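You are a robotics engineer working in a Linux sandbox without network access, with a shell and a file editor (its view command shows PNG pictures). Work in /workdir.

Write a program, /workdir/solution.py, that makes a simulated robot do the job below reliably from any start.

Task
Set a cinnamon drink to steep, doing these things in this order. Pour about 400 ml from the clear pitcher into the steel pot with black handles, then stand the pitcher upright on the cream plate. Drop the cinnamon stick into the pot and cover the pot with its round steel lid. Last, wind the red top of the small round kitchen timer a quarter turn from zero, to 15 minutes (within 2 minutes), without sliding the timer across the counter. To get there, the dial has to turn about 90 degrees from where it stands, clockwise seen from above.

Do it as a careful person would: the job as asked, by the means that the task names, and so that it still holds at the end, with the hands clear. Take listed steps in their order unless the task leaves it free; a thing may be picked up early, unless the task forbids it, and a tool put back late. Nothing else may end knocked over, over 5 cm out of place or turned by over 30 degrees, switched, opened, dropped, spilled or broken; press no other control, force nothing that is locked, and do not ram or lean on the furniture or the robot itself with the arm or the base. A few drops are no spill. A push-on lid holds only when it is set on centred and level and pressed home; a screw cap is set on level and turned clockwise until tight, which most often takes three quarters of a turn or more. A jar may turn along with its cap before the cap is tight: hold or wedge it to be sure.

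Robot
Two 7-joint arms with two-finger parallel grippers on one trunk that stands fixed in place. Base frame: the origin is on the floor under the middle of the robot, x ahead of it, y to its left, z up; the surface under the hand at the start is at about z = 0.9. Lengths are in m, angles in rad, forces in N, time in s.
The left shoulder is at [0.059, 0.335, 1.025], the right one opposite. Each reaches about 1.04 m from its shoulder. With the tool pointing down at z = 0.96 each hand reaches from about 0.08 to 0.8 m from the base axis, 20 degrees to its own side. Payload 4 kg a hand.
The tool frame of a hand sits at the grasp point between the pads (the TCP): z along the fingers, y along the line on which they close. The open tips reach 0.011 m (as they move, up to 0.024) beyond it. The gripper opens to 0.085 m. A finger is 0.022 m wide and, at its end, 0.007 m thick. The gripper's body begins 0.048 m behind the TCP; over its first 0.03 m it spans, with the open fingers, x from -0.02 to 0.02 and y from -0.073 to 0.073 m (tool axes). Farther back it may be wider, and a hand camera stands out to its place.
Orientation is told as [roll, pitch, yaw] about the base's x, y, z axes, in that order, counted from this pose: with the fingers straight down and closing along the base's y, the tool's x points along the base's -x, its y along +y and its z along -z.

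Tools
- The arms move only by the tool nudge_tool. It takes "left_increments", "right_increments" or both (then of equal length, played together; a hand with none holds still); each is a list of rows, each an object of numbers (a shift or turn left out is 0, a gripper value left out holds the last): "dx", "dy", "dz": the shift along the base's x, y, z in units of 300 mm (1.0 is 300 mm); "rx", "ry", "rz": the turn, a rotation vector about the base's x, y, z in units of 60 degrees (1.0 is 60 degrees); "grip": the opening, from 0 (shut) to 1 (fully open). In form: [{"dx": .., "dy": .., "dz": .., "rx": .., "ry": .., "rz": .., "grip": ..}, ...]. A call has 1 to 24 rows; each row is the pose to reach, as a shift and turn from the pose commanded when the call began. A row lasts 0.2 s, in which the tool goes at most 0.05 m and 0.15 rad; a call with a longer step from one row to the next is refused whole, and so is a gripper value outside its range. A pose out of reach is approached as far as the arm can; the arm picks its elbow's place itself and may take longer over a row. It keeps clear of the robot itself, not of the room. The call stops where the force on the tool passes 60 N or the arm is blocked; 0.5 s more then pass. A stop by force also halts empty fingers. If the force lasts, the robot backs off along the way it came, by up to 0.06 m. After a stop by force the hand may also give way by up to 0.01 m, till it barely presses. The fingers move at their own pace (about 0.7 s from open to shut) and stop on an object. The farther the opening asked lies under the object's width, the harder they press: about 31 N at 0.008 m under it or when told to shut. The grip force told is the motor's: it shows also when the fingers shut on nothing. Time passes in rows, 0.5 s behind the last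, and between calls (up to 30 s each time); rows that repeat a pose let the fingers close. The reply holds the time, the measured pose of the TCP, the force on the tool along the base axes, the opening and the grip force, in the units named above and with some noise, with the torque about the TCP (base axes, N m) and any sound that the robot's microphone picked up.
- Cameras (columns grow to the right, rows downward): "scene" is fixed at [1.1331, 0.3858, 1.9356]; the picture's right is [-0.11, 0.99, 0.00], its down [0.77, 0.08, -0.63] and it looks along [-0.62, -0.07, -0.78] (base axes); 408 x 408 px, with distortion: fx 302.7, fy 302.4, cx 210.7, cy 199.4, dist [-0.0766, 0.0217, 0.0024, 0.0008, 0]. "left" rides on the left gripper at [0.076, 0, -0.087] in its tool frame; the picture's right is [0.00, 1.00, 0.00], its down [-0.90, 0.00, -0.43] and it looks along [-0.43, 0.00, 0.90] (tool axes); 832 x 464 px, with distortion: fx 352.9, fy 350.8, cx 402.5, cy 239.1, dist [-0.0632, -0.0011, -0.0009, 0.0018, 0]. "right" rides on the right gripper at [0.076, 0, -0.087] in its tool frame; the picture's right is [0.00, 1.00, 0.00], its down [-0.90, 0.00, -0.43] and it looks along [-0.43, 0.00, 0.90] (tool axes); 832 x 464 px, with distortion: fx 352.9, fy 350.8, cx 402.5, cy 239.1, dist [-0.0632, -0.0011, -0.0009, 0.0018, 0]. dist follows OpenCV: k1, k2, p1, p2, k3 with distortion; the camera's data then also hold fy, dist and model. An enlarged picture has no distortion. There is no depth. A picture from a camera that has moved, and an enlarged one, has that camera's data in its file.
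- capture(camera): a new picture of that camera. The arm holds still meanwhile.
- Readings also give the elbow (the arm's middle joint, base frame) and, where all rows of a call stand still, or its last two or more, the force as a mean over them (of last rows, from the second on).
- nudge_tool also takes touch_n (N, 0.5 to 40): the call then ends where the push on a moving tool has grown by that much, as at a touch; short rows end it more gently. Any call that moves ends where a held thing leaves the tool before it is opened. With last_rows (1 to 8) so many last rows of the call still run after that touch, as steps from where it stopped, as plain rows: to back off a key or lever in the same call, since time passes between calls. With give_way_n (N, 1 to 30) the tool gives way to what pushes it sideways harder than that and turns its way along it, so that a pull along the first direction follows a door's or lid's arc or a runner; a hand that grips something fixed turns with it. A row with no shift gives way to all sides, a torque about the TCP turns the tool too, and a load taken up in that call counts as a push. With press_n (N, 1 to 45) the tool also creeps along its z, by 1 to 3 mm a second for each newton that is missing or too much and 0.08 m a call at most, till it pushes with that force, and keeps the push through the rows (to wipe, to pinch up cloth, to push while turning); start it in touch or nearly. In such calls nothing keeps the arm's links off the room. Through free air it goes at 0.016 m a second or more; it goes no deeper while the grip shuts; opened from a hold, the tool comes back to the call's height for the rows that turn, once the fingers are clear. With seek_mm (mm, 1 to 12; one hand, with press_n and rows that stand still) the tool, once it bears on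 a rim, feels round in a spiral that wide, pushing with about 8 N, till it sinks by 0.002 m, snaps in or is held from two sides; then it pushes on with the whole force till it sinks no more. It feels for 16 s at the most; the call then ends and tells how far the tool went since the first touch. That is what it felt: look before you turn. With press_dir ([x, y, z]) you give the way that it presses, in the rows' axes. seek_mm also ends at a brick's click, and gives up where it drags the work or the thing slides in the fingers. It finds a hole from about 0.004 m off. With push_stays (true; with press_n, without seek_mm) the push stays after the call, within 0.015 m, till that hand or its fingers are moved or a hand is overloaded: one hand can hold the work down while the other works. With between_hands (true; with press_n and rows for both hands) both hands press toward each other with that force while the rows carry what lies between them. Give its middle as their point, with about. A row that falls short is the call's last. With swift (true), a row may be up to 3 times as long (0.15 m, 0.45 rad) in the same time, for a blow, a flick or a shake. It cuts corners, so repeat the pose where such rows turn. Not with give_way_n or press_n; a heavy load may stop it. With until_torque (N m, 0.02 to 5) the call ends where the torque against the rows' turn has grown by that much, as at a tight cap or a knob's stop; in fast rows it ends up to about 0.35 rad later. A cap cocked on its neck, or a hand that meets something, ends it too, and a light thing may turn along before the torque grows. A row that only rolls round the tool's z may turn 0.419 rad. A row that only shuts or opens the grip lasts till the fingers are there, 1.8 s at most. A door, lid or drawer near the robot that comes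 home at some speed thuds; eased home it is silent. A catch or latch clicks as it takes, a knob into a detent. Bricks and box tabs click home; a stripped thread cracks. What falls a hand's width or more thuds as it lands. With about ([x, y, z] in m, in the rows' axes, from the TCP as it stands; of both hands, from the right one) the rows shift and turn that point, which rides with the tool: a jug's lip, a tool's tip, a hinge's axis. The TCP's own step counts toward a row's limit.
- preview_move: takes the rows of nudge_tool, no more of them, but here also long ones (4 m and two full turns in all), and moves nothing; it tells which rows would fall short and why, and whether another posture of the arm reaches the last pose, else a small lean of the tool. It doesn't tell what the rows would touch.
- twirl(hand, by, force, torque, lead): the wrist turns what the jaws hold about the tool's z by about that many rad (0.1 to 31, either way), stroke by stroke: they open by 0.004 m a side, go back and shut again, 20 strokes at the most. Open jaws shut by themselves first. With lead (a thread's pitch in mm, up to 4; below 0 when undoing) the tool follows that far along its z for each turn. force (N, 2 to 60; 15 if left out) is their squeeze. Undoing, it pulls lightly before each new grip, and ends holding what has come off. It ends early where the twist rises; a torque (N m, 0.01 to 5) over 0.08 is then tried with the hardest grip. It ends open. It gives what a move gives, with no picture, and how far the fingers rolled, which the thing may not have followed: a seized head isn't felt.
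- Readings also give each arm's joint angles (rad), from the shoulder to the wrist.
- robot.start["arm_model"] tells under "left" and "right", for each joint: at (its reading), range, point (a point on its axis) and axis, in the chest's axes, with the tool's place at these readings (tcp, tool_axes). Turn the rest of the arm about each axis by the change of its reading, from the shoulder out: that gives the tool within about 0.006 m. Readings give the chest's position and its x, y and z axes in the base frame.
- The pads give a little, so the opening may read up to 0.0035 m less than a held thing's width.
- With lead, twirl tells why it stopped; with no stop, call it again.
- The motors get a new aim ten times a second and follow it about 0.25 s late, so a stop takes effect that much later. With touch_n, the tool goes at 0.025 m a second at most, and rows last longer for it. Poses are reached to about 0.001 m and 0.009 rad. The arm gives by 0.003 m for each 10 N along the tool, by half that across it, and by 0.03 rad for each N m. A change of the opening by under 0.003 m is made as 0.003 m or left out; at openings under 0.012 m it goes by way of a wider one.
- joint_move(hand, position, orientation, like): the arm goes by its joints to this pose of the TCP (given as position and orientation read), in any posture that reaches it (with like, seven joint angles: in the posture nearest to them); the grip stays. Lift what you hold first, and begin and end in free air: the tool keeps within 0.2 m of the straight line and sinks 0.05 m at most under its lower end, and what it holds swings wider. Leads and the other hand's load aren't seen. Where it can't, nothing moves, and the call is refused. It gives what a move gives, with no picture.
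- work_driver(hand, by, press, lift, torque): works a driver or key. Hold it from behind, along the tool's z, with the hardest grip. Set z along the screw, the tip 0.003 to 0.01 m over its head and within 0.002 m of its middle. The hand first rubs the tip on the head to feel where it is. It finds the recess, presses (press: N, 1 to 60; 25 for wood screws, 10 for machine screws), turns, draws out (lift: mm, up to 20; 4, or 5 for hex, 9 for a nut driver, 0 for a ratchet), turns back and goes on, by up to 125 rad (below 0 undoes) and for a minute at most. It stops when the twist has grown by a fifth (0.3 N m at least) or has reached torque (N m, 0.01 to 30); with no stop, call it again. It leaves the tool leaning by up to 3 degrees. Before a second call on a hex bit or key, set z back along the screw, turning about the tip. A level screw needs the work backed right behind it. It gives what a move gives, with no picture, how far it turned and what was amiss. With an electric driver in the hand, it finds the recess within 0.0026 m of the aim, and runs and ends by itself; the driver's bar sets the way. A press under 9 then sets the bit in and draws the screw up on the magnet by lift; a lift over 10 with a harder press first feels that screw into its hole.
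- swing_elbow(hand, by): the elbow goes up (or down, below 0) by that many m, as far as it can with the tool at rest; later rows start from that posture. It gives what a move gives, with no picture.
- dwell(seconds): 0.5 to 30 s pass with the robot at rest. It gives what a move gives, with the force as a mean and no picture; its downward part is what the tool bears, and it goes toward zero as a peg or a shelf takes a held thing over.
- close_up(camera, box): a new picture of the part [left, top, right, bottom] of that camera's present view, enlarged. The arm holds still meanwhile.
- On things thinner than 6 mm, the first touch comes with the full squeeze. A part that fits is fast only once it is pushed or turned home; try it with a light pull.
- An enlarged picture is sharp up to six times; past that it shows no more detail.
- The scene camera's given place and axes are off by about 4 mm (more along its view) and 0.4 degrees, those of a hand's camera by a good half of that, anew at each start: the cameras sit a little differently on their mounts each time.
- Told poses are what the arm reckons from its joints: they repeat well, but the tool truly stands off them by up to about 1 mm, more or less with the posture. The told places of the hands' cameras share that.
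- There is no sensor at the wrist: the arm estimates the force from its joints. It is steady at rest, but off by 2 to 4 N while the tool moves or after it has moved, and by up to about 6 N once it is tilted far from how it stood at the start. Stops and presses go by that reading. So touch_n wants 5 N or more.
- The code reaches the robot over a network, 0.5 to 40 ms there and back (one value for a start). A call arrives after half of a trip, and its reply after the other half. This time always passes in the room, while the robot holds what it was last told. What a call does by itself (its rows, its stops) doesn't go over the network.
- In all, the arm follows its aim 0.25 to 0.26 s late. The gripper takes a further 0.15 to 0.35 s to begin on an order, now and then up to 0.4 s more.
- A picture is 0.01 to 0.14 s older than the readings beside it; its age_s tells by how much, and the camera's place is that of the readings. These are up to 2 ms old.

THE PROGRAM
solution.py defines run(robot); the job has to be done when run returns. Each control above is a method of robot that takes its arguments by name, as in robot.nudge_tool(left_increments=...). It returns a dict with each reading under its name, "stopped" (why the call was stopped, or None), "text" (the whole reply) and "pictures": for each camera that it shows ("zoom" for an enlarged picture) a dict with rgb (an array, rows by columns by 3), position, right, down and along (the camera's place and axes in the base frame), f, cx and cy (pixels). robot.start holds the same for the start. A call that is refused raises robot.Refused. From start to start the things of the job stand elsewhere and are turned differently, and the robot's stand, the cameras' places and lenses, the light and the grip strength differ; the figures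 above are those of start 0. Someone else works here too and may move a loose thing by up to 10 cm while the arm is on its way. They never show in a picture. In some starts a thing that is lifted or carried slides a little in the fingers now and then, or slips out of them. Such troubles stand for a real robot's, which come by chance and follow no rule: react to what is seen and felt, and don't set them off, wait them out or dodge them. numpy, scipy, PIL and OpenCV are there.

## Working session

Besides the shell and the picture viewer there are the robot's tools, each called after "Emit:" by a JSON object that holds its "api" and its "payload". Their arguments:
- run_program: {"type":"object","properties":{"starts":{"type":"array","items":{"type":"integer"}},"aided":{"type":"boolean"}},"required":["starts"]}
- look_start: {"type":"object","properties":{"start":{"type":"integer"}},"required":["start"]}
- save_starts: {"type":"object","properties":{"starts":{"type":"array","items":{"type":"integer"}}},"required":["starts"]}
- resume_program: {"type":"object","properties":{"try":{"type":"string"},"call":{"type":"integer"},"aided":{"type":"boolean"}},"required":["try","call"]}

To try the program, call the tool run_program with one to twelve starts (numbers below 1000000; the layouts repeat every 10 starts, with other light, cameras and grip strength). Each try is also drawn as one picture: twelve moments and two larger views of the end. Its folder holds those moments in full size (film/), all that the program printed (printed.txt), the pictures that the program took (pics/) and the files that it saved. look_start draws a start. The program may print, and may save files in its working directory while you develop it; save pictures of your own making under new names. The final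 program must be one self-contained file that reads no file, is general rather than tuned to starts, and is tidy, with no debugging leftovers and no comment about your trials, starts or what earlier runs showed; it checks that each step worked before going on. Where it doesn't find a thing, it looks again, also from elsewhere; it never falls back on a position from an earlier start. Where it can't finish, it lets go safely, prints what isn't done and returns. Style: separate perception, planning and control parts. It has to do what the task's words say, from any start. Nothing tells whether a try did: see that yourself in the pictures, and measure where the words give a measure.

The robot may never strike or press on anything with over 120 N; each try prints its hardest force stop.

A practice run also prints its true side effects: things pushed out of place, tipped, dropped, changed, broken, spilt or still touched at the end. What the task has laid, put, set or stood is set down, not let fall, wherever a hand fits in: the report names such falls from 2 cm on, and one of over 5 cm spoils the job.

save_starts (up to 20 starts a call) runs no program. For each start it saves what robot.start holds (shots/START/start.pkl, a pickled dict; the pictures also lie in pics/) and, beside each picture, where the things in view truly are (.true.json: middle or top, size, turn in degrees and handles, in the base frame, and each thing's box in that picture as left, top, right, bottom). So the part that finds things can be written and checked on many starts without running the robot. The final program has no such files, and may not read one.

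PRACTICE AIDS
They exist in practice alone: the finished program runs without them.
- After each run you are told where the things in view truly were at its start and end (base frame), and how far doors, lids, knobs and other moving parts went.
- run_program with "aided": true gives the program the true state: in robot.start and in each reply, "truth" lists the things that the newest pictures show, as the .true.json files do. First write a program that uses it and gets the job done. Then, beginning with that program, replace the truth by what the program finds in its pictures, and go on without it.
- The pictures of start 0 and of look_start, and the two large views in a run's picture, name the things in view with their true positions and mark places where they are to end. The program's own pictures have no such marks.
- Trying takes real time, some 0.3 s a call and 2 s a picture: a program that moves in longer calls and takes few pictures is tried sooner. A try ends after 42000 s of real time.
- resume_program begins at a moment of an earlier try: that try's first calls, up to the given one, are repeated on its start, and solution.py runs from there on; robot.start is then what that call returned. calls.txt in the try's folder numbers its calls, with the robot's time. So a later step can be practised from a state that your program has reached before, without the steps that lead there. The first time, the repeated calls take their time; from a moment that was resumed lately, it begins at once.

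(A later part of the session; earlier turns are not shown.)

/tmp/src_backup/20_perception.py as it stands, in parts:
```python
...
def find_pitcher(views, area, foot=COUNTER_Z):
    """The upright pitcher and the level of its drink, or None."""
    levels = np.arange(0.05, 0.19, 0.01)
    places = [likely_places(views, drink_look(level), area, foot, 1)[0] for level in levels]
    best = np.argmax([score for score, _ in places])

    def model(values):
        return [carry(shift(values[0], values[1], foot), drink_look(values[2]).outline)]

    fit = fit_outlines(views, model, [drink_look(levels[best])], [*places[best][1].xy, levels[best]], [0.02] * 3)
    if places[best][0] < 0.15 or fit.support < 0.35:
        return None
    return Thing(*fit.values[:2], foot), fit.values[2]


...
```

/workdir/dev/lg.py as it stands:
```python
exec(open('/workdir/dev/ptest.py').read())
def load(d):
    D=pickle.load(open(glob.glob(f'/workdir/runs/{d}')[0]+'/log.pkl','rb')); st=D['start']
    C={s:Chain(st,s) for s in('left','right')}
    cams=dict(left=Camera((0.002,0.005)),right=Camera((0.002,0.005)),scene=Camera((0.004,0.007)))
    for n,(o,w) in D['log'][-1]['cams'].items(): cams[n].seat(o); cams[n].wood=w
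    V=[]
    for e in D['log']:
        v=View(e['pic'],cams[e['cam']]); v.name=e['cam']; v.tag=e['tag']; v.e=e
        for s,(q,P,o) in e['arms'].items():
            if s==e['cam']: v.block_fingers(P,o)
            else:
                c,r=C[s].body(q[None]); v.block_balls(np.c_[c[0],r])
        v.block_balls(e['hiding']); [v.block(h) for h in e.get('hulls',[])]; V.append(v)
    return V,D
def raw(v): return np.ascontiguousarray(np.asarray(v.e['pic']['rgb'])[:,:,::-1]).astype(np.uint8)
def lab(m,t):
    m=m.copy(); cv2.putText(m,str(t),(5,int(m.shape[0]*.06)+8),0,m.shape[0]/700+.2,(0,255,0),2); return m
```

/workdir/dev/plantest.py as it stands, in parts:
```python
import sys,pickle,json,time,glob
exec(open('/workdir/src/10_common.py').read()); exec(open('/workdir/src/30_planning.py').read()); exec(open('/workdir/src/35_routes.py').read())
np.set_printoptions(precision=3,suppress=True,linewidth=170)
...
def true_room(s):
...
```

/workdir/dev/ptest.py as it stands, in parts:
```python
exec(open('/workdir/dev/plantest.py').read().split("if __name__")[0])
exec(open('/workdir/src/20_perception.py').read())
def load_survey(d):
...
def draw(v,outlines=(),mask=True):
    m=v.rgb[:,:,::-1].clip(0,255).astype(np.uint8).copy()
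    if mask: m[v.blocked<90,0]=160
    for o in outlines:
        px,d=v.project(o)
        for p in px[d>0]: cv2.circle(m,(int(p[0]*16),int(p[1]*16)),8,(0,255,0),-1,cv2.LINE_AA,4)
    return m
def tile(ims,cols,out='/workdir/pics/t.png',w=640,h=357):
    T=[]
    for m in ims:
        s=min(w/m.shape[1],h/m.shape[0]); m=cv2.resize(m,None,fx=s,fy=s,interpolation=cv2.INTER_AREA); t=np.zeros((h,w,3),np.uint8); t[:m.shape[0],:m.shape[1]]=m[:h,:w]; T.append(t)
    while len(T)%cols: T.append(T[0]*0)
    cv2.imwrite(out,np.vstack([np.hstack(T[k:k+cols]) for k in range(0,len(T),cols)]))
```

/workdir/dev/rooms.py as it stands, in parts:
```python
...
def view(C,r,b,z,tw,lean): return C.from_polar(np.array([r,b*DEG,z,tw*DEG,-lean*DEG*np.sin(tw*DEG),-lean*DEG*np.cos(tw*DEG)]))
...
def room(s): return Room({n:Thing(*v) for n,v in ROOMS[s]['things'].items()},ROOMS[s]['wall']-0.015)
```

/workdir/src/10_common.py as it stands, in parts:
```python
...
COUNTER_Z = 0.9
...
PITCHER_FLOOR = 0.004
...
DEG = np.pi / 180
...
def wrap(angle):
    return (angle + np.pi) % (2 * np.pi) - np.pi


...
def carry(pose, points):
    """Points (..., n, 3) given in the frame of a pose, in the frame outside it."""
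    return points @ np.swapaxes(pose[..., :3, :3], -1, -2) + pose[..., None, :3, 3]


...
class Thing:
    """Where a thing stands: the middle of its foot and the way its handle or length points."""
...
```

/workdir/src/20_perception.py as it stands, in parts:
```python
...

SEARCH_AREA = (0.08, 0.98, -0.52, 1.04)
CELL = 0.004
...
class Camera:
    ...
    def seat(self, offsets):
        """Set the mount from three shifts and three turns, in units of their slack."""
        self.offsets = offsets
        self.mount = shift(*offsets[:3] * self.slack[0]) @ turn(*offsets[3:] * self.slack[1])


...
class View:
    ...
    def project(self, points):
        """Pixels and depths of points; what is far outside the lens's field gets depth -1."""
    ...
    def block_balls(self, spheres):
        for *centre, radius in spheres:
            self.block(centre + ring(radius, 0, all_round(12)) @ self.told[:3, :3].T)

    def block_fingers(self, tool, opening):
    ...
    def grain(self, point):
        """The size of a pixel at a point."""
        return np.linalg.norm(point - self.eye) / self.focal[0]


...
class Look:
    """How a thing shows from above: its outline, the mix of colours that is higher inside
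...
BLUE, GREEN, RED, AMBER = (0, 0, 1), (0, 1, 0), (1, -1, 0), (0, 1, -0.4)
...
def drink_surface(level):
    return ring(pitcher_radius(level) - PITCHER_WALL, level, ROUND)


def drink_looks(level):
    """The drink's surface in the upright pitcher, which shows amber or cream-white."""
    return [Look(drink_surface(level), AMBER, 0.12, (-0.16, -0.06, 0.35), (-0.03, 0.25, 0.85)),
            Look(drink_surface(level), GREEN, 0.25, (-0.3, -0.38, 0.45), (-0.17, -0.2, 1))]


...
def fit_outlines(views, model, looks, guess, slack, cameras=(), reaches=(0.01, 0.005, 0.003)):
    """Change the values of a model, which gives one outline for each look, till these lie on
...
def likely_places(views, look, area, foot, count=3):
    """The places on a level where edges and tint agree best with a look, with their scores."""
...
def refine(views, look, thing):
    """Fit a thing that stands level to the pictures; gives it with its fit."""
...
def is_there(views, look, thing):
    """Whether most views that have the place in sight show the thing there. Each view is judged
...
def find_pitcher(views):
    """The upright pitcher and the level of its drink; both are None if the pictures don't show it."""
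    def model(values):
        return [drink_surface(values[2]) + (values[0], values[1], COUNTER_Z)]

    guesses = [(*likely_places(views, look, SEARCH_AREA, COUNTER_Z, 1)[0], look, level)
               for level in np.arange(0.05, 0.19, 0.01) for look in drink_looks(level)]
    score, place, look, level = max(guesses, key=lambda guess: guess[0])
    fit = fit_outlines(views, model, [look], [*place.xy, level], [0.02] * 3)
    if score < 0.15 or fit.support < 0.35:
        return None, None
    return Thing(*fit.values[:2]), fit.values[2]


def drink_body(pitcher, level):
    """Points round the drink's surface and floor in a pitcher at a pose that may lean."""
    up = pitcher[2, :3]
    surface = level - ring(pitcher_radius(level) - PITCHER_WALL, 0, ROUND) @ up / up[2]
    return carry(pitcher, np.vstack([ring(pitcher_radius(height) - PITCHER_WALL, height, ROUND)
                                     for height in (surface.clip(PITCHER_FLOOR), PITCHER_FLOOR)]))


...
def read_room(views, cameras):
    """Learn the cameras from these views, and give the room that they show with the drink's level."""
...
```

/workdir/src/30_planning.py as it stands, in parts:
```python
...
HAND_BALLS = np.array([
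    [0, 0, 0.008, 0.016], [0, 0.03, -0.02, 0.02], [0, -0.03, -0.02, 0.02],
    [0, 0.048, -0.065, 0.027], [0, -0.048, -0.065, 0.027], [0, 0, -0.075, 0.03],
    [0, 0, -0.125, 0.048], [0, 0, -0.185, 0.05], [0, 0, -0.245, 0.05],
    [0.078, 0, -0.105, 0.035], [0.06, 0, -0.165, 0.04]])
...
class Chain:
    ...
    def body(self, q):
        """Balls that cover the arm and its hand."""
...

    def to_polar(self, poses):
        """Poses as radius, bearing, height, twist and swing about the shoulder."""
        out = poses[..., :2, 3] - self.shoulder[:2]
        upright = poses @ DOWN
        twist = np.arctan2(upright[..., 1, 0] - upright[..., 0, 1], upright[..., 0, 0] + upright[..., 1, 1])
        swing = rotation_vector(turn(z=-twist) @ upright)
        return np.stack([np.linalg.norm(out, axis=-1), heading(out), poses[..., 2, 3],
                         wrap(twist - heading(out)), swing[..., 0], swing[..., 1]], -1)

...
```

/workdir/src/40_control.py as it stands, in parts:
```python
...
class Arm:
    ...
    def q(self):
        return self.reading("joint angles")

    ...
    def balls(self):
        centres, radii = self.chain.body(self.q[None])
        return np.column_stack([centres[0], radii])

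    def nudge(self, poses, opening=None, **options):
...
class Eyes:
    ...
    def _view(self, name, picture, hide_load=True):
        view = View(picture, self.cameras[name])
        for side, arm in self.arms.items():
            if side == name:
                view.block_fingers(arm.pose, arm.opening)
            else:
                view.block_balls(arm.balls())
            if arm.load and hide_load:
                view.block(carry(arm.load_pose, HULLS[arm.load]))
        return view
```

View /workdir/pics/t.png

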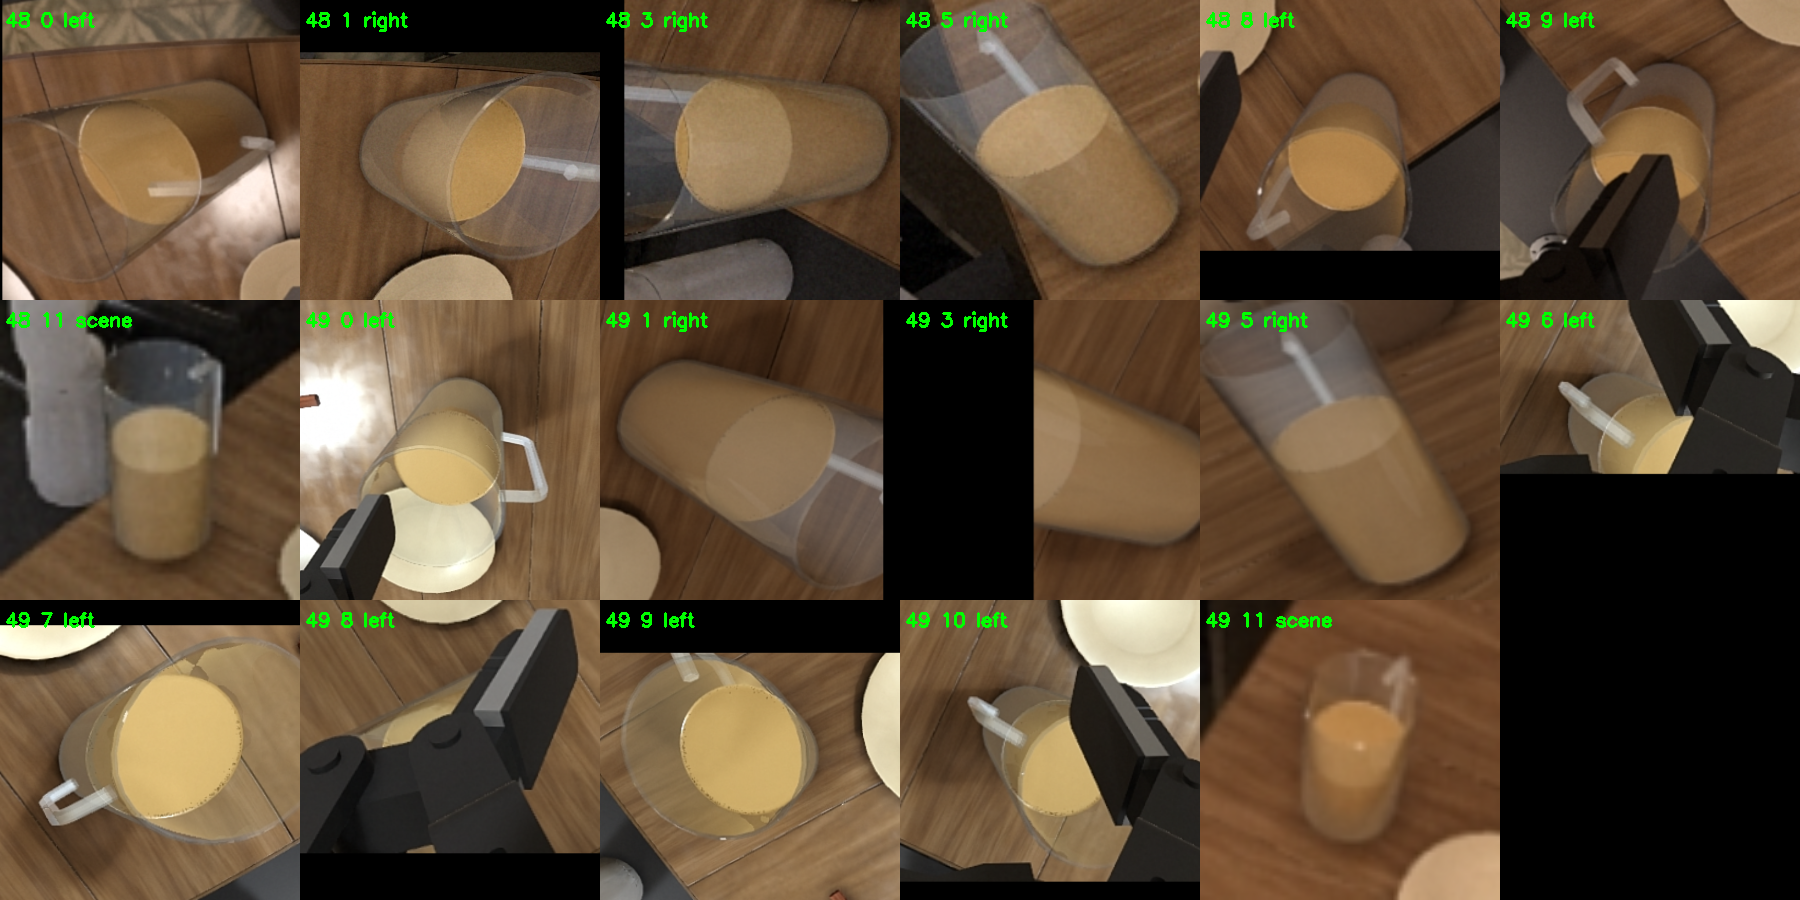

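```bash
cd /workdir; cat > dev/pit.py <<'E'
exec(open('/workdir/dev/lg.py').read())
import sys
def survey(d):
    V,D=load(d); V=V[:12]
    cams=list({id(v.camera):v.camera for v in V}.values())
    return V,cams,true_room(int(d.split('start')[1])%10).things
ALL=[d.split('/')[-1] for d in sorted(glob.glob('/workdir/runs/01[679]_*')+glob.glob('/workdir/runs/02[0189]_*')+glob.glob('/workdir/runs/0[3-9]*')) if os.path.exists(d+'/log.pkl')]
E
cat > /tmp/a.py <<'E'
import os
exec(open('/workdir/dev/pit.py').read())
for d in ALL:
    try: V,cams,T=survey(d)
    except Exception as e: print(d,repr(e)); continue
    out=[]
    for k in (0,1):
        g=[(*likely_places(V,drink_looks(l)[k],SEARCH_AREA,COUNTER_Z,1)[0],l) for l in np.arange(.05,.19,.01)]
        s,p,l=max(g,key=lambda g:g[0]); look=drink_looks(l)[k]
        f=fit_outlines(V,lambda v:[drink_surface(v[2])+(v[0],v[1],COUNTER_Z)],[look],[*p.xy,l],[.02]*3)
        out.append('s %.2f sup %.2f sight %.1f lev %.3f (%.2f %.2f) %s'%(s,f.support,f.sight,f.values[2],*f.values[:2],'OK ' if np.linalg.norm(f.values[:2]-T['pitcher'].xy)<.012 else 'off'))
    print(d,' | '.join(out),flush=True)
E
time python3 /tmp/a.py
```

```text
016_start106 s 0.64 sup 0.58 sight 8.6 lev 0.119 (0.37 0.11) OK  | s 0.37 sup 0.68 sight 0.6 lev 0.171 (0.24 -0.47) off
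016_start116 s 0.58 sup 0.50 sight 8.4 lev 0.120 (0.37 0.11) OK  | s 0.32 sup 0.23 sight 0.8 lev 0.179 (0.09 -0.41) off
016_start126 s 0.51 sup 0.59 sight 8.5 lev 0.119 (0.37 0.11) OK  | s 0.35 sup 0.31 sight 0.5 lev 0.070 (0.08 -0.47) off
016_start136 s 0.71 sup 0.51 sight 9.1 lev 0.119 (0.37 0.11) OK  | s 0.36 sup 0.34 sight 0.6 lev 0.173 (0.22 -0.49) off
016_start26 s 0.70 sup 0.58 sight 8.8 lev 0.119 (0.37 0.11) OK  | s 0.39 sup 0.42 sight 0.9 lev 0.214 (0.13 -0.33) off
016_start36 s 0.64 sup 0.54 sight 8.9 lev 0.119 (0.37 0.11) OK  | s 0.36 sup 0.39 sight 0.9 lev 0.112 (0.12 -0.43) off
016_start46 s 0.51 sup 0.57 sight 8.9 lev 0.120 (0.37 0.11) OK  | s 0.42 sup 0.38 sight 0.7 lev 0.187 (0.11 0.32) off
016_start56 s 0.59 sup 0.62 sight 9.0 lev 0.119 (0.37 0.11) OK  | s 0.36 sup 0.33 sight 0.7 lev 0.189 (0.11 0.33) off
016_start66 s 0.63 sup 0.50 sight 8.6 lev 0.118 (0.37 0.11) OK  | s 0.37 sup 0.16 sight 0.8 lev 0.169 (0.10 -0.34) off
016_start76 s 0.67 sup 0.61 sight 9.1 lev 0.120 (0.37 0.11) OK  | s 0.40 sup 0.25 sight 0.6 lev 0.192 (0.09 0.32) off
016_start86 s 0.56 sup 0.45 sight 8.9 lev 0.119 (0.37 0.12) OK  | s 0.36 sup 0.34 sight 1.0 lev 0.113 (0.11 -0.43) off
016_start96 s 0.61 sup 0.54 sight 9.4 lev 0.119 (0.37 0.11) OK  | s 0.42 sup 0.33 sight 0.7 lev 0.177 (0.10 0.33) off
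019_start1 s 0.69 sup 0.72 sight 4.4 lev 0.120 (0.26 0.33) OK  | s 0.32 sup 0.21 sight 1.6 lev 0.152 (0.12 0.25) off
019_start10 s 0.63 sup 0.56 sight 6.1 lev 0.119 (0.30 0.24) OK  | s 0.37 sup 0.40 sight 0.8 lev 0.173 (0.09 -0.33) off
019_start17 s 0.54 sup 0.72 sight 5.3 lev 0.120 (0.31 0.31) OK  | s 0.36 sup 0.29 sight 1.6 lev 0.155 (0.08 -0.04) off
019_start2 s 0.52 sup 0.67 sight 8.6 lev 0.119 (0.39 0.10) OK  | s 0.37 sup 0.47 sight 1.0 lev 0.187 (0.11 -0.33) off
019_start4 s 0.58 sup 0.69 sight 6.6 lev 0.119 (0.40 0.33) OK  | s 0.31 sup 0.24 sight 0.6 lev 0.173 (0.08 0.33) off
019_start5 s 0.74 sup 0.59 sight 6.8 lev 0.120 (0.48 0.32) OK  | s 0.41 sup 0.30 sight 1.0 lev 0.188 (0.10 -0.35) off
019_start6 s 0.65 sup 0.59 sight 8.5 lev 0.119 (0.37 0.11) OK  | s 0.36 sup 0.52 sight 1.0 lev 0.188 (0.15 -0.50) off
019_start8 s 0.45 sup 0.58 sight 6.9 lev 0.120 (0.32 0.19) OK  | s 0.35 sup 0.44 sight 0.9 lev 0.194 (0.09 -0.34) off
019_start9 s 0.65 sup 0.61 sight 6.5 lev 0.119 (0.41 0.37) OK  | s 0.33 sup 0.36 sight 0.6 lev 0.183 (0.08 0.31) off
020_start10 s 0.62 sup 0.52 sight 6.1 lev 0.119 (0.30 0.24) OK  | s 0.39 sup 0.54 sight 0.9 lev 0.190 (0.09 -0.34) off
020_start2 s 0.52 sup 0.66 sight 8.6 lev 0.120 (0.39 0.10) OK  | s 0.37 sup 0.42 sight 1.0 lev 0.189 (0.10 -0.33) off
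020_start8 s 0.55 sup 0.59 sight 6.9 lev 0.120 (0.32 0.19) OK  | s 0.36 sup 0.38 sight 0.8 lev 0.176 (0.10 -0.34) off
020_start9 s 0.65 sup 0.62 sight 6.5 lev 0.119 (0.41 0.37) OK  | s 0.33 sup 0.33 sight 0.6 lev 0.183 (0.08 0.31) off
021_start20 s 0.55 sup 0.64 sight 5.9 lev 0.119 (0.30 0.23) OK  | s 0.41 sup 0.46 sight 1.4 lev 0.193 (0.14 0.30) off
021_start21 s 0.07 sup 0.05 sight 5.3 lev 0.049 (0.70 -0.12) off | s 0.76 sup 0.54 sight 4.4 lev 0.123 (0.26 0.33) OK 
021_start22 s 0.71 sup 0.67 sight 8.2 lev 0.120 (0.39 0.10) OK  | s 0.37 sup 0.38 sight 0.7 lev 0.164 (0.10 -0.34) off
021_start24 s 0.67 sup 0.72 sight 5.6 lev 0.120 (0.40 0.33) OK  | s 0.38 sup 0.45 sight 0.6 lev 0.188 (0.10 0.32) off
021_start25 s 0.61 sup 0.62 sight 7.3 lev 0.119 (0.48 0.32) OK  | s 0.42 sup 0.50 sight 0.8 lev 0.187 (0.09 -0.34) off
021_start27 s 0.67 sup 0.79 sight 4.9 lev 0.120 (0.31 0.30) OK  | s 0.40 sup 0.24 sight 0.9 lev 0.189 (0.10 -0.35) off
021_start28 s 0.44 sup 0.66 sight 6.8 lev 0.120 (0.32 0.19) OK  | s 0.31 sup 0.24 sight 1.1 lev 0.187 (0.12 0.30) off
021_start29 s 0.62 sup 0.54 sight 7.1 lev 0.120 (0.41 0.37) OK  | s 0.49 sup 0.33 sight 0.8 lev 0.188 (0.10 -0.34) off
028_start20 s 0.49 sup 0.65 sight 5.9 lev 0.119 (0.30 0.23) OK  | s 0.41 sup 0.37 sight 1.4 lev 0.193 (0.14 0.30) off
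028_start21 s 0.05 sup 0.10 sight 5.0 lev 0.072 (0.69 -0.14) off | s 0.76 sup 0.74 sight 4.4 lev 0.119 (0.26 0.33) OK 
028_start24 s 0.66 sup 0.74 sight 5.6 lev 0.120 (0.40 0.33) OK  | s 0.38 sup 0.47 sight 0.6 lev 0.188 (0.10 0.32) off
028_start25 s 0.60 sup 0.62 sight 7.3 lev 0.119 (0.48 0.32) OK  | s 0.42 sup 0.49 sight 0.9 lev 0.188 (0.09 -0.34) off
029_start45 s 0.58 sup 0.56 sight 7.3 lev 0.119 (0.49 0.32) OK  | s 0.36 sup 0.29 sight 0.8 lev 0.187 (0.08 -0.35) off
029_start48 s 0.47 sup 0.64 sight 6.9 lev 0.120 (0.32 0.19) OK  | s 0.48 sup 0.51 sight 0.6 lev 0.081 (0.10 -0.44) off
029_start49 s 0.45 sup 0.68 sight 6.7 lev 0.120 (0.41 0.37) OK  | s 0.44 sup 0.36 sight 0.9 lev 0.189 (0.10 -0.33) off
real	3m54.966s
user	3m50.496s
sys	0m3.395s
```

```bash
cd /workdir; python3 - <<'E'
p='src/20_perception.py'; s=open(p).read()
a=s.index('    guesses = [(*likely_places(views, look, SEARCH_AREA, COUNTER_Z, 1)[0], look, level)'); b=s.index('def drink_body(')
s=s[:a]+'''    levels = np.arange(0.05, 0.19, 0.01)
    for looks in zip(*map(drink_looks, levels)):
        guesses = [(*likely_places(views, look, SEARCH_AREA, COUNTER_Z, 1)[0], look, level)
                   for look, level in zip(looks, levels)]
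        score, place, look, level = max(guesses, key=lambda guess: guess[0])
        fit = fit_outlines(views, model, [look], [*place.xy, level], [0.02] * 3)
        if score > 0.15 and fit.support > 0.35 and fit.sight > 2:
            return Thing(*fit.values[:2]), fit.values[2]
    return None, None


'''+s[b:]
s=s.replace('SEARCH_AREA = (0.08, 0.98, -0.52, 1.04)','SEARCH_AREA = (0.14, 0.98, -0.52, 1.04)')
open(p,'w').write(s)
p='src/30_planning.py'; s=open(p).read()
s=s.replace('''    def to_polar(self, poses):''','''    def cover(self, q):
        """Balls (x, y, z, radius) for one posture: first the arm's pedestal and links, then its hand."""
        centres, radii = self.body(q[None])
        pedestal = balls(self.shoulder - np.outer([0.21, 0.14, 0.07, 0], [0, 0, 1]), 0.066)
        return np.vstack([pedestal, np.column_stack([centres[0], radii])])

    def to_polar(self, poses):''')
open(p,'w').write(s)
p='src/40_control.py'; s=open(p).read()
s=s.replace('''        centres, radii = self.chain.body(self.q[None])
        return np.column_stack([centres[0], radii])
''','''        return self.chain.cover(self.q)
''')
s=s.replace('''                view.block_fingers(arm.pose, arm.opening)
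''','''                view.block_balls(arm.balls()[:-len(HAND_BALLS)])
                view.block_fingers(arm.pose, arm.opening)
''')
open(p,'w').write(s)
p='dev/lg.py'; s=open(p).read()
s=s.replace('''            if s==e['cam']: v.block_fingers(P,o)
            else:
                c,r=C[s].body(q[None]); v.block_balls(np.c_[c[0],r])''','''            if s==e['cam']: v.block_fingers(P,o); v.block_balls(C[s].cover(q)[:-len(HAND_BALLS)])
            else: v.block_balls(C[s].cover(q))''')
open(p,'w').write(s)
E
cat > /tmp/a.py <<'E'
import os
exec(open('/workdir/dev/pit.py').read())
V,cams,T=survey('029_start48')
tile([lab(draw(v),v.name) for v in V],4,w=480,h=268)
E
python3 /tmp/a.py
```

```text
(no output)
```

View /workdir/pics/t.png

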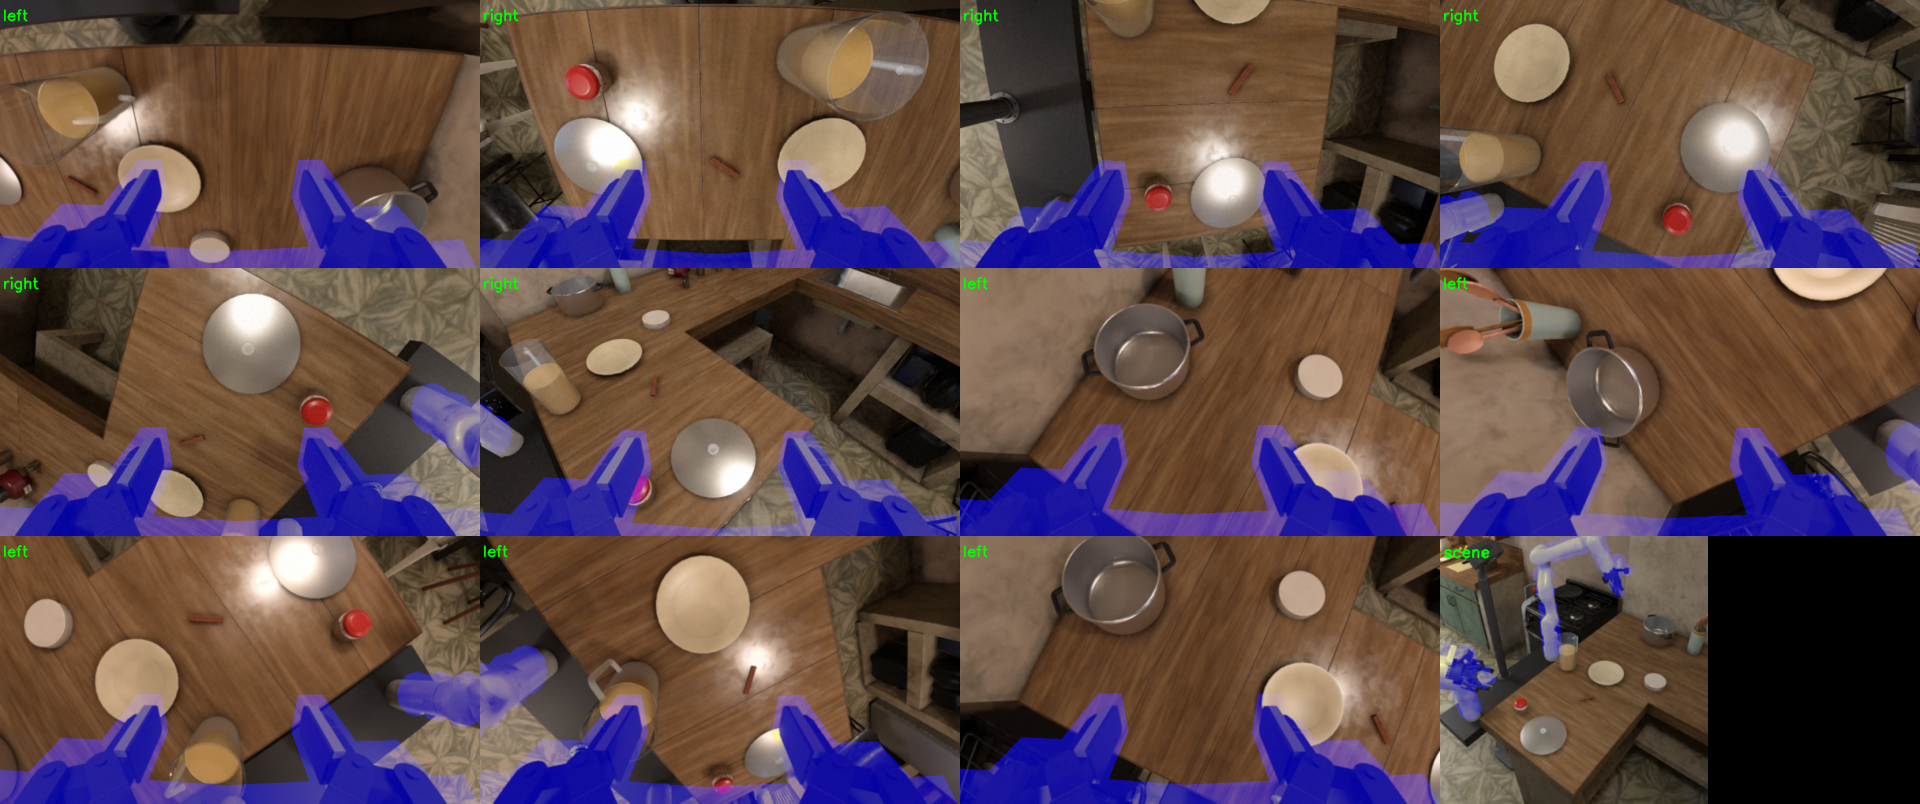

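```bash
cd /workdir; sed -i 's/np.outer(\[0.21, 0.14, 0.07, 0\], \[0, 0, 1\])/np.outer([0.28, 0.21, 0.14, 0.07, 0], [0, 0, 1])/' src/30_planning.py
cat > dev/reg.py <<'E'
import os
exec(open('/workdir/dev/pit.py').read())
part=int(sys.argv[1]); pat=sys.argv[2:] 
for d in [d for d in ALL if not pat or any(p in d for p in pat)][part::2]:
    V,cams,T=survey(d)
    for c in cams: c.seat(np.zeros(6)); c.wood=np.ones(3)
    try: room,level=read_room(V,cams)
    except Trouble as t: print(d,'TROUBLE',t,flush=True); continue
    print(d,'lev %.4f wall %.3f spots %d'%(level,room.wall_y,len(room.spots)),' '.join('%s %.1f'%(n,1e3*np.linalg.norm(room.things[n].xy-T[n].xy)) for n in ('pitcher','pot','plate','stick','lid','timer')),
      'yaw %.0f %.0f %.0f'%tuple(wrap(m*(room.things[n].yaw-T[n].yaw))/m/DEG for n,m in (('pitcher',1),('pot',2),('stick',2))),[n for n in('disc','crock') if n not in room.things],flush=True)
E
(python3 dev/reg.py 0 019 02 016_start46 > /tmp/r0.txt 2>&1 &  python3 dev/reg.py 1 019 02 016_start46 > /tmp/r1.txt 2>&1; wait); cat /tmp/r0.txt /tmp/r1.txt | sort
```

```text
016_start46 lev 0.1194 wall 0.905 spots 218 pitcher 1.5 pot 2.0 plate 0.9 stick 1.1 lid 0.2 timer 1.1 yaw 3 1 1 []
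019_start1 lev 0.1196 wall 0.905 spots 270 pitcher 3.2 pot 2.4 plate 1.1 stick 1.3 lid 0.2 timer 0.9 yaw 1 0 -0 []
019_start10 lev 0.1186 wall 0.909 spots 202 pitcher 0.3 pot 1.9 plate 1.9 stick 1.4 lid 1.3 timer 0.7 yaw -2 1 0 []
019_start17 lev 0.1197 wall 0.953 spots 251 pitcher 3.3 pot 1.8 plate 0.9 stick 0.8 lid 0.7 timer 0.7 yaw -7 0 1 []
019_start2 lev 0.1193 wall 0.905 spots 263 pitcher 2.0 pot 1.8 plate 1.0 stick 0.7 lid 0.8 timer 0.7 yaw 0 1 0 []
019_start4 lev 0.1195 wall 0.953 spots 222 pitcher 1.8 pot 1.1 plate 0.2 stick 0.4 lid 0.8 timer 0.1 yaw 3 0 0 []
019_start5 lev 0.1198 wall 0.905 spots 202 pitcher 2.2 pot 1.0 plate 0.7 stick 0.9 lid 0.9 timer 0.9 yaw -1 1 0 []
019_start6 lev 0.1189 wall 0.905 spots 213 pitcher 1.7 pot 0.6 plate 0.7 stick 1.0 lid 0.8 timer 0.9 yaw 3 1 1 []
019_start8 lev 0.1198 wall 0.905 spots 243 pitcher 3.4 pot 2.1 plate 1.1 stick 1.5 lid 1.6 timer 1.4 yaw 1 2 1 []
019_start9 lev 0.1193 wall 0.953 spots 270 pitcher 1.6 pot 3.0 plate 0.8 stick 0.1 lid 0.5 timer 0.4 yaw 0 1 0 []
020_start10 lev 0.1190 wall 0.909 spots 198 pitcher 0.2 pot 2.1 plate 1.9 stick 1.4 lid 1.5 timer 0.8 yaw -2 1 0 []
020_start2 lev 0.1194 wall 0.905 spots 264 pitcher 1.9 pot 1.9 plate 1.0 stick 0.8 lid 0.9 timer 0.6 yaw 0 1 0 []
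020_start8 lev 0.1200 wall 0.905 spots 253 pitcher 3.5 pot 1.2 plate 1.1 stick 1.4 lid 1.6 timer 1.3 yaw 1 2 0 []
020_start9 lev 0.1195 wall 0.953 spots 268 pitcher 1.4 pot 2.2 plate 0.7 stick 0.3 lid 0.5 timer 0.4 yaw 0 1 0 []
021_start20 lev 0.1190 wall 0.905 spots 225 pitcher 1.6 pot 1.2 plate 0.3 stick 0.9 lid 0.9 timer 0.9 yaw -2 1 0 []
021_start21 lev 0.1195 wall 0.901 spots 269 pitcher 0.8 pot 3.6 plate 0.9 stick 0.9 lid 2.2 timer 0.4 yaw 4 0 -0 []
021_start22 lev 0.1200 wall 0.905 spots 290 pitcher 2.0 pot 0.7 plate 0.1 stick 0.7 lid 0.6 timer 0.7 yaw 0 1 -1 []
021_start24 lev 0.1199 wall 0.957 spots 264 pitcher 1.1 pot 1.7 plate 1.3 stick 1.3 lid 1.0 timer 1.1 yaw 3 -0 1 []
021_start25 lev 0.1195 wall 0.905 spots 210 pitcher 1.7 pot 2.2 plate 1.2 stick 0.7 lid 0.1 timer 0.4 yaw -1 1 0 []
021_start27 lev 0.1200 wall 0.953 spots 275 pitcher 4.1 pot 0.8 plate 0.6 stick 0.7 lid 0.5 timer 0.5 yaw -1 0 1 []
021_start28 lev 0.1200 wall 0.905 spots 255 pitcher 2.9 pot 2.3 plate 0.6 stick 0.5 lid 0.5 timer 0.5 yaw 1 -1 0 []
021_start29 lev 0.1196 wall 0.957 spots 265 pitcher 2.0 pot 0.8 plate 1.2 stick 0.5 lid 1.2 timer 0.7 yaw 0 1 0 []
028_start20 lev 0.1185 wall 0.905 spots 211 pitcher 1.4 pot 1.4 plate 0.2 stick 0.6 lid 0.9 timer 0.7 yaw -2 1 -0 []
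028_start21 lev 0.1187 wall 0.901 spots 269 pitcher 0.6 pot 3.2 plate 0.8 stick 1.2 lid 2.2 timer 0.5 yaw 4 0 0 []
028_start24 lev 0.1200 wall 0.957 spots 263 pitcher 1.1 pot 1.6 plate 1.3 stick 1.4 lid 1.1 timer 1.5 yaw 3 -0 1 []
028_start25 lev 0.1194 wall 0.905 spots 210 pitcher 1.8 pot 2.4 plate 1.4 stick 0.9 lid 0.3 timer 0.2 yaw -1 1 0 []
029_start45 lev 0.1194 wall 0.905 spots 210 pitcher 2.9 pot 1.6 plate 1.2 stick 0.8 lid 0.8 timer 0.7 yaw 2 1 1 []
029_start48 lev 0.1196 wall 0.901 spots 262 pitcher 2.6 pot 2.3 plate 0.9 stick 1.2 lid 1.6 timer 1.1 yaw 1 2 0 []
029_start49 lev 0.1195 wall 0.949 spots 223 pitcher 0.9 pot 3.4 plate 2.3 stick 1.4 lid 2.0 timer 1.5 yaw 0 1 0 []
```

```bash
cd /workdir; cat > /tmp/a.py <<'E'
exec(open('/workdir/dev/lg.py').read())
V,D=load('029_start45')
for k in range(26,66): print(k,V[k].name,V[k].tag,V[k].e['clock'],end=' | ')
ims=[]
t=Thing(0.7489,0.2601,0.904)
for k in (26,28,32,34,44,46,48,64,65):
    v=V[k]; ims.append(lab(draw(v,[carry(t.pose,drink_surface(.0708))] if 44<=k<=48 else [],mask=False),f'{k} {v.name} {v.tag}'))
tile(ims,3)
for look in drink_looks(.0708):
    for k in (44,46,48):
        n,f=refine([V[k]],look,t); print(k,n,f.sight,f.support)
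E
python3 /tmp/a.py
```

```text
26 left confirm left pot 92.0 | 27 right confirm left pot 92.0 | 28 right confirm left pot 92.0 | 29 scene confirm left pot 92.0 | 30 scene confirm left pot 92.0 | 31 right see_hang left 108.2 | 32 right see_hang left 108.2 | 33 scene see_hang left 108.2 | 34 scene see_hang left 108.2 | 35 right see_hang left 110.5 | 36 right see_hang left 110.5 | 37 scene see_hang left 110.5 | 38 scene see_hang left 110.5 | 39 left confirm left plate 119.4 | 40 right confirm left plate 119.4 | 41 right confirm left plate 119.4 | 42 scene confirm left plate 119.4 | 43 scene confirm left plate 119.4 | 44 left confirm left pitcher 127.7 | 45 right confirm left pitcher 127.7 | 46 right confirm left pitcher 127.7 | 47 scene confirm left pitcher 127.7 | 48 scene confirm left pitcher 127.7 | 49 right look_around  139.8 | 50 right look_around  144.4 | 51 right look_around  152.2 | 52 left look_around  153.7 | 53 left look_around  158.2 | 54 left look_around  162.3 | 55 left look_around  167.4 | 56 left look_around  170.4 | 57 scene look_around  170.4 | 58 left confirm left stick 176.6 | 59 left confirm left pot 189.9 | 60 right confirm left pot 189.9 | 61 right confirm left pot 189.9 | 62 scene confirm left pot 189.9 | 63 scene confirm left pot 189.9 | 64 left confirm left pot 198.1 | 65 left stick_is_in  198.1 | 44 Thing(x=np.float64(0.7563243019878748), y=np.float64(0.2659082660427583), z=0.904, yaw=np.float64(-7.010741738118758e-13)) 1.0 0.203125
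46 Thing(x=np.float64(0.7493884447212852), y=np.float64(0.2658767427805857), z=0.904, yaw=np.float64(-9.614027778473959e-13)) 1.0 0.375
48 Thing(x=np.float64(0.7474013996540136), y=np.float64(0.26294829631843636), z=0.904, yaw=np.float64(1.3666595401773571e-12)) 1.0 0.453125
44 Thing(x=np.float64(0.7571945638598347), y=np.float64(0.2684766115852757), z=0.904, yaw=np.float64(-3.158744031949731e-12)) 1.0 0.359375
46 Thing(x=np.float64(0.749024244351909), y=np.float64(0.2654312201633162), z=0.904, yaw=np.float64(3.1625370784690863e-12)) 1.0 0.46875
48 Thing(x=np.float64(0.7493271815850545), y=np.float64(0.2643624026085008), z=0.904, yaw=np.float64(-1.5724528623374544e-12)) 1.0 0.3125
```

View /workdir/pics/t.png

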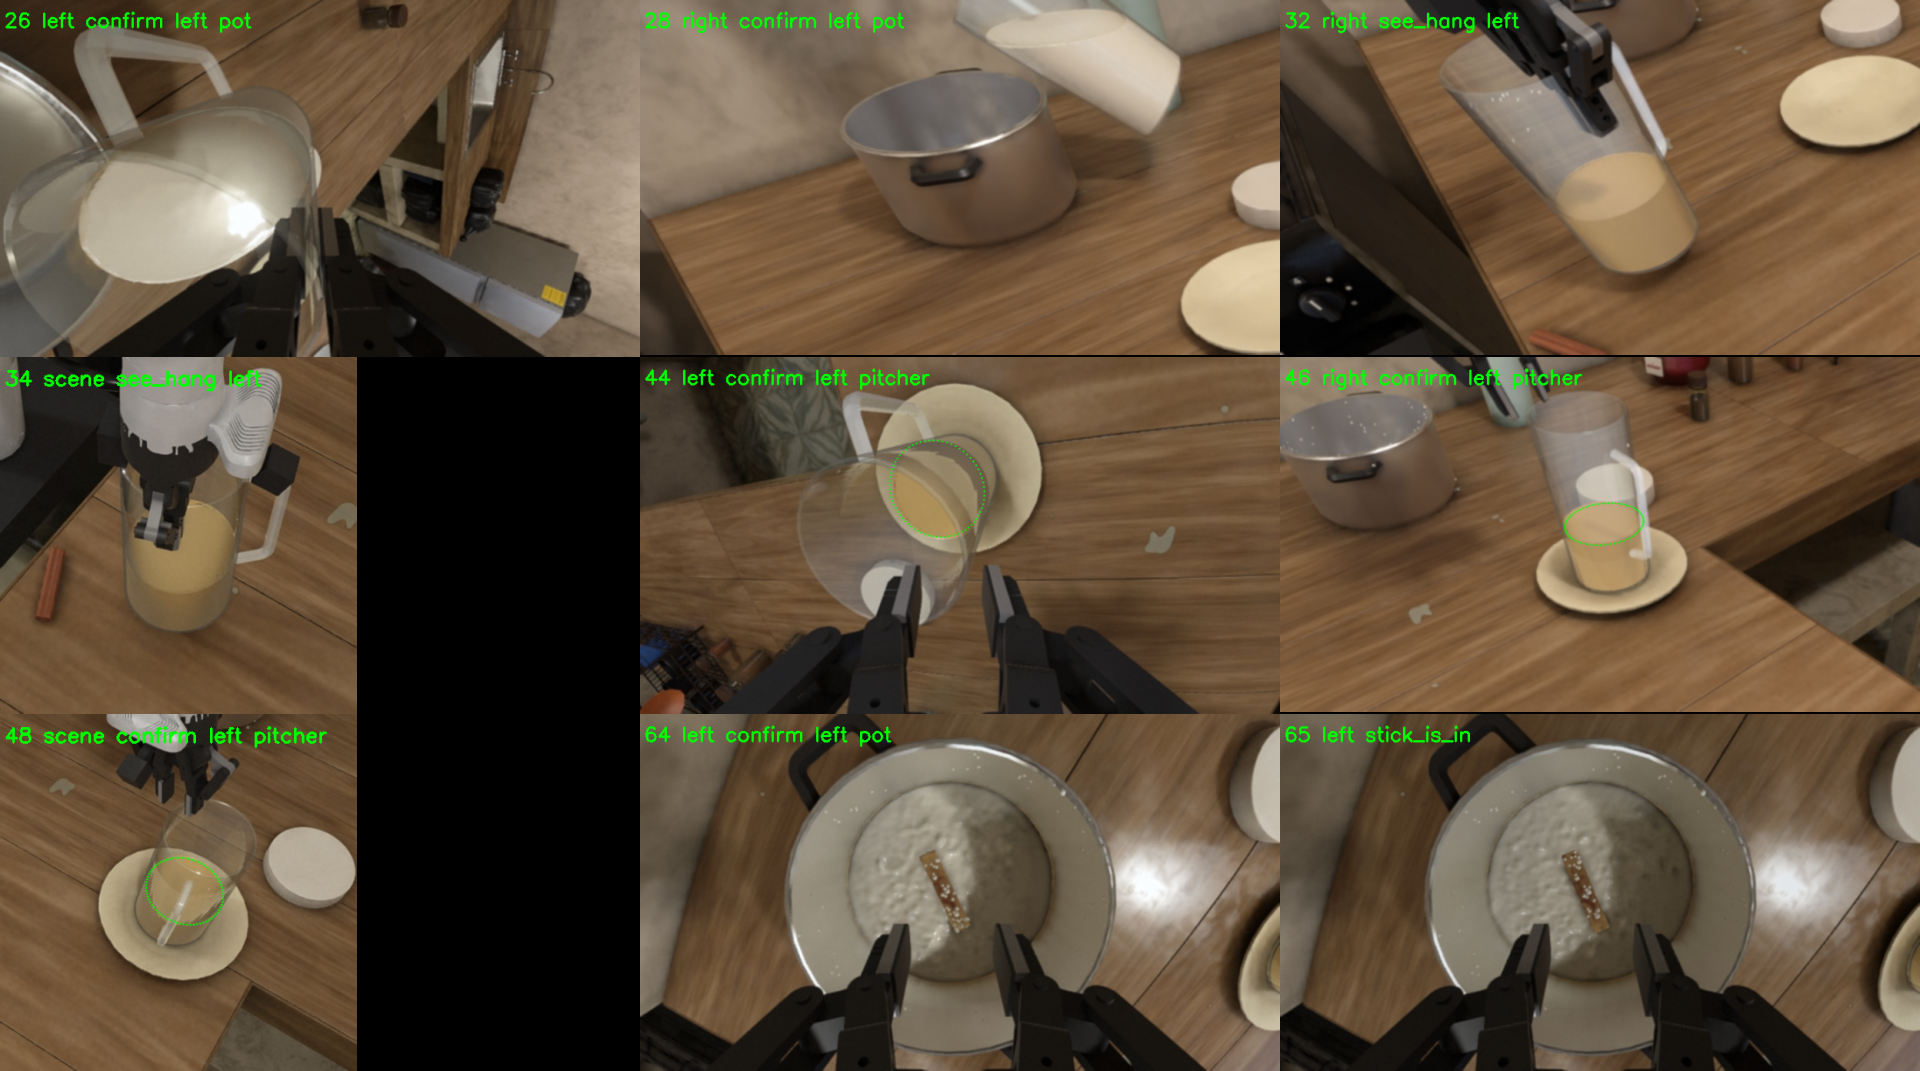

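```bash
cd /workdir; cat > /tmp/a.py <<'E'
exec(open('/workdir/dev/lg.py').read())
V,D=load('029_start45')
t=Thing(0.7489,0.2601,0.904); L=.0708
body=np.vstack([drink_surface(L),drink_surface(PITCHER_FLOOR)])
ims=[]
for nm,o,mix,step in (('surf amber',drink_surface(L),AMBER,.12),('surf .75',drink_surface(L),(0,1,-.75),.12),('body .75',body,(0,1,-.75),.12),('body 1',body,(0,1,-1),.1),('body r-b',body,(1,0,-.85),.1),('surf r-b',drink_surface(L),(1,0,-.85),.1),('body r-b .7',body,(1,0,-.7),.1)):
    look=Look(o,mix,step,(),()); out=[]
    for k in (44,46,48,49,50,51,52,53,54,55,56,57):
        n,f=refine([V[k]],look,t); out.append('%.2f/%2.0f'%(f.support,1e3*np.linalg.norm(n.xy-t.xy)) if f.sight>.3 else '   -   ')
    print('%-12s'%nm,*out,is_there([V[k] for k in (44,46,48)],look,t))
for k in (44,46,48):
    v=V[k]; c=v.rgb/v.camera.wood; px,_=v.project(np.array([[*t.xy,.95]])); x,y=px[0].astype(int); r=int(.12/v.grain(np.array([*t.xy,.95])))
    for mix in (AMBER,(0,1,-.75),(0,1,-1),(1,0,-.85)):
        m=c@mix; m=cv2.copyMakeBorder(m.astype(np.float32),400,400,400,400,0)[y+400-r:y+400+r,x+400-r:x+400+r]
        m=np.clip((m-np.median(m))*300+110,0,255).astype(np.uint8); ims.append(lab(cv2.cvtColor(cv2.resize(m,(300,300)),cv2.COLOR_GRAY2BGR),mix))
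tile(ims,4,w=300,h=300)
E
python3 /tmp/a.py
```

```text
surf amber   0.20/ 9 0.38/ 6 0.45/ 3    -       -    0.28/ 7 0.72/ 1    -    0.36/ 2 0.48/ 2 0.58/ 0 0.36/ 4 False
surf .75     0.45/ 4 0.39/ 5 0.34/ 3    -       -    0.52/ 6 0.31/ 2    -    0.44/ 2 0.39/ 1 0.25/ 2 0.55/ 3 False
body .75     0.53/ 4 0.47/ 5 0.67/ 3    -    0.10/ 2 0.59/ 5 0.58/ 2    -    0.69/ 2 0.55/ 2 0.50/ 2 0.34/ 3 True
body 1       0.66/ 3 0.52/ 4 0.53/ 1    -    0.29/ 1 0.33/ 6 0.44/ 3    -    0.50/ 1 0.48/ 3 0.34/ 2 0.66/ 2 True
body r-b     0.75/ 3 0.53/ 4 0.55/ 1    -    0.32/ 3 0.31/ 6 0.44/ 1    -    0.56/ 1 0.61/ 3 0.42/ 2 0.72/ 3 True
surf r-b     0.64/ 3 0.41/ 5 0.70/ 3    -    0.24/ 2 0.28/ 5 0.36/ 5    -    0.50/ 2 0.50/ 2 0.30/ 4 0.52/ 3 True
body r-b .7  0.69/ 4 0.42/ 5 0.56/ 3    -    0.18/ 4 0.52/ 6 0.45/ 2    -    0.64/ 2 0.76/ 2 0.42/ 1 0.75/ 4 True
```

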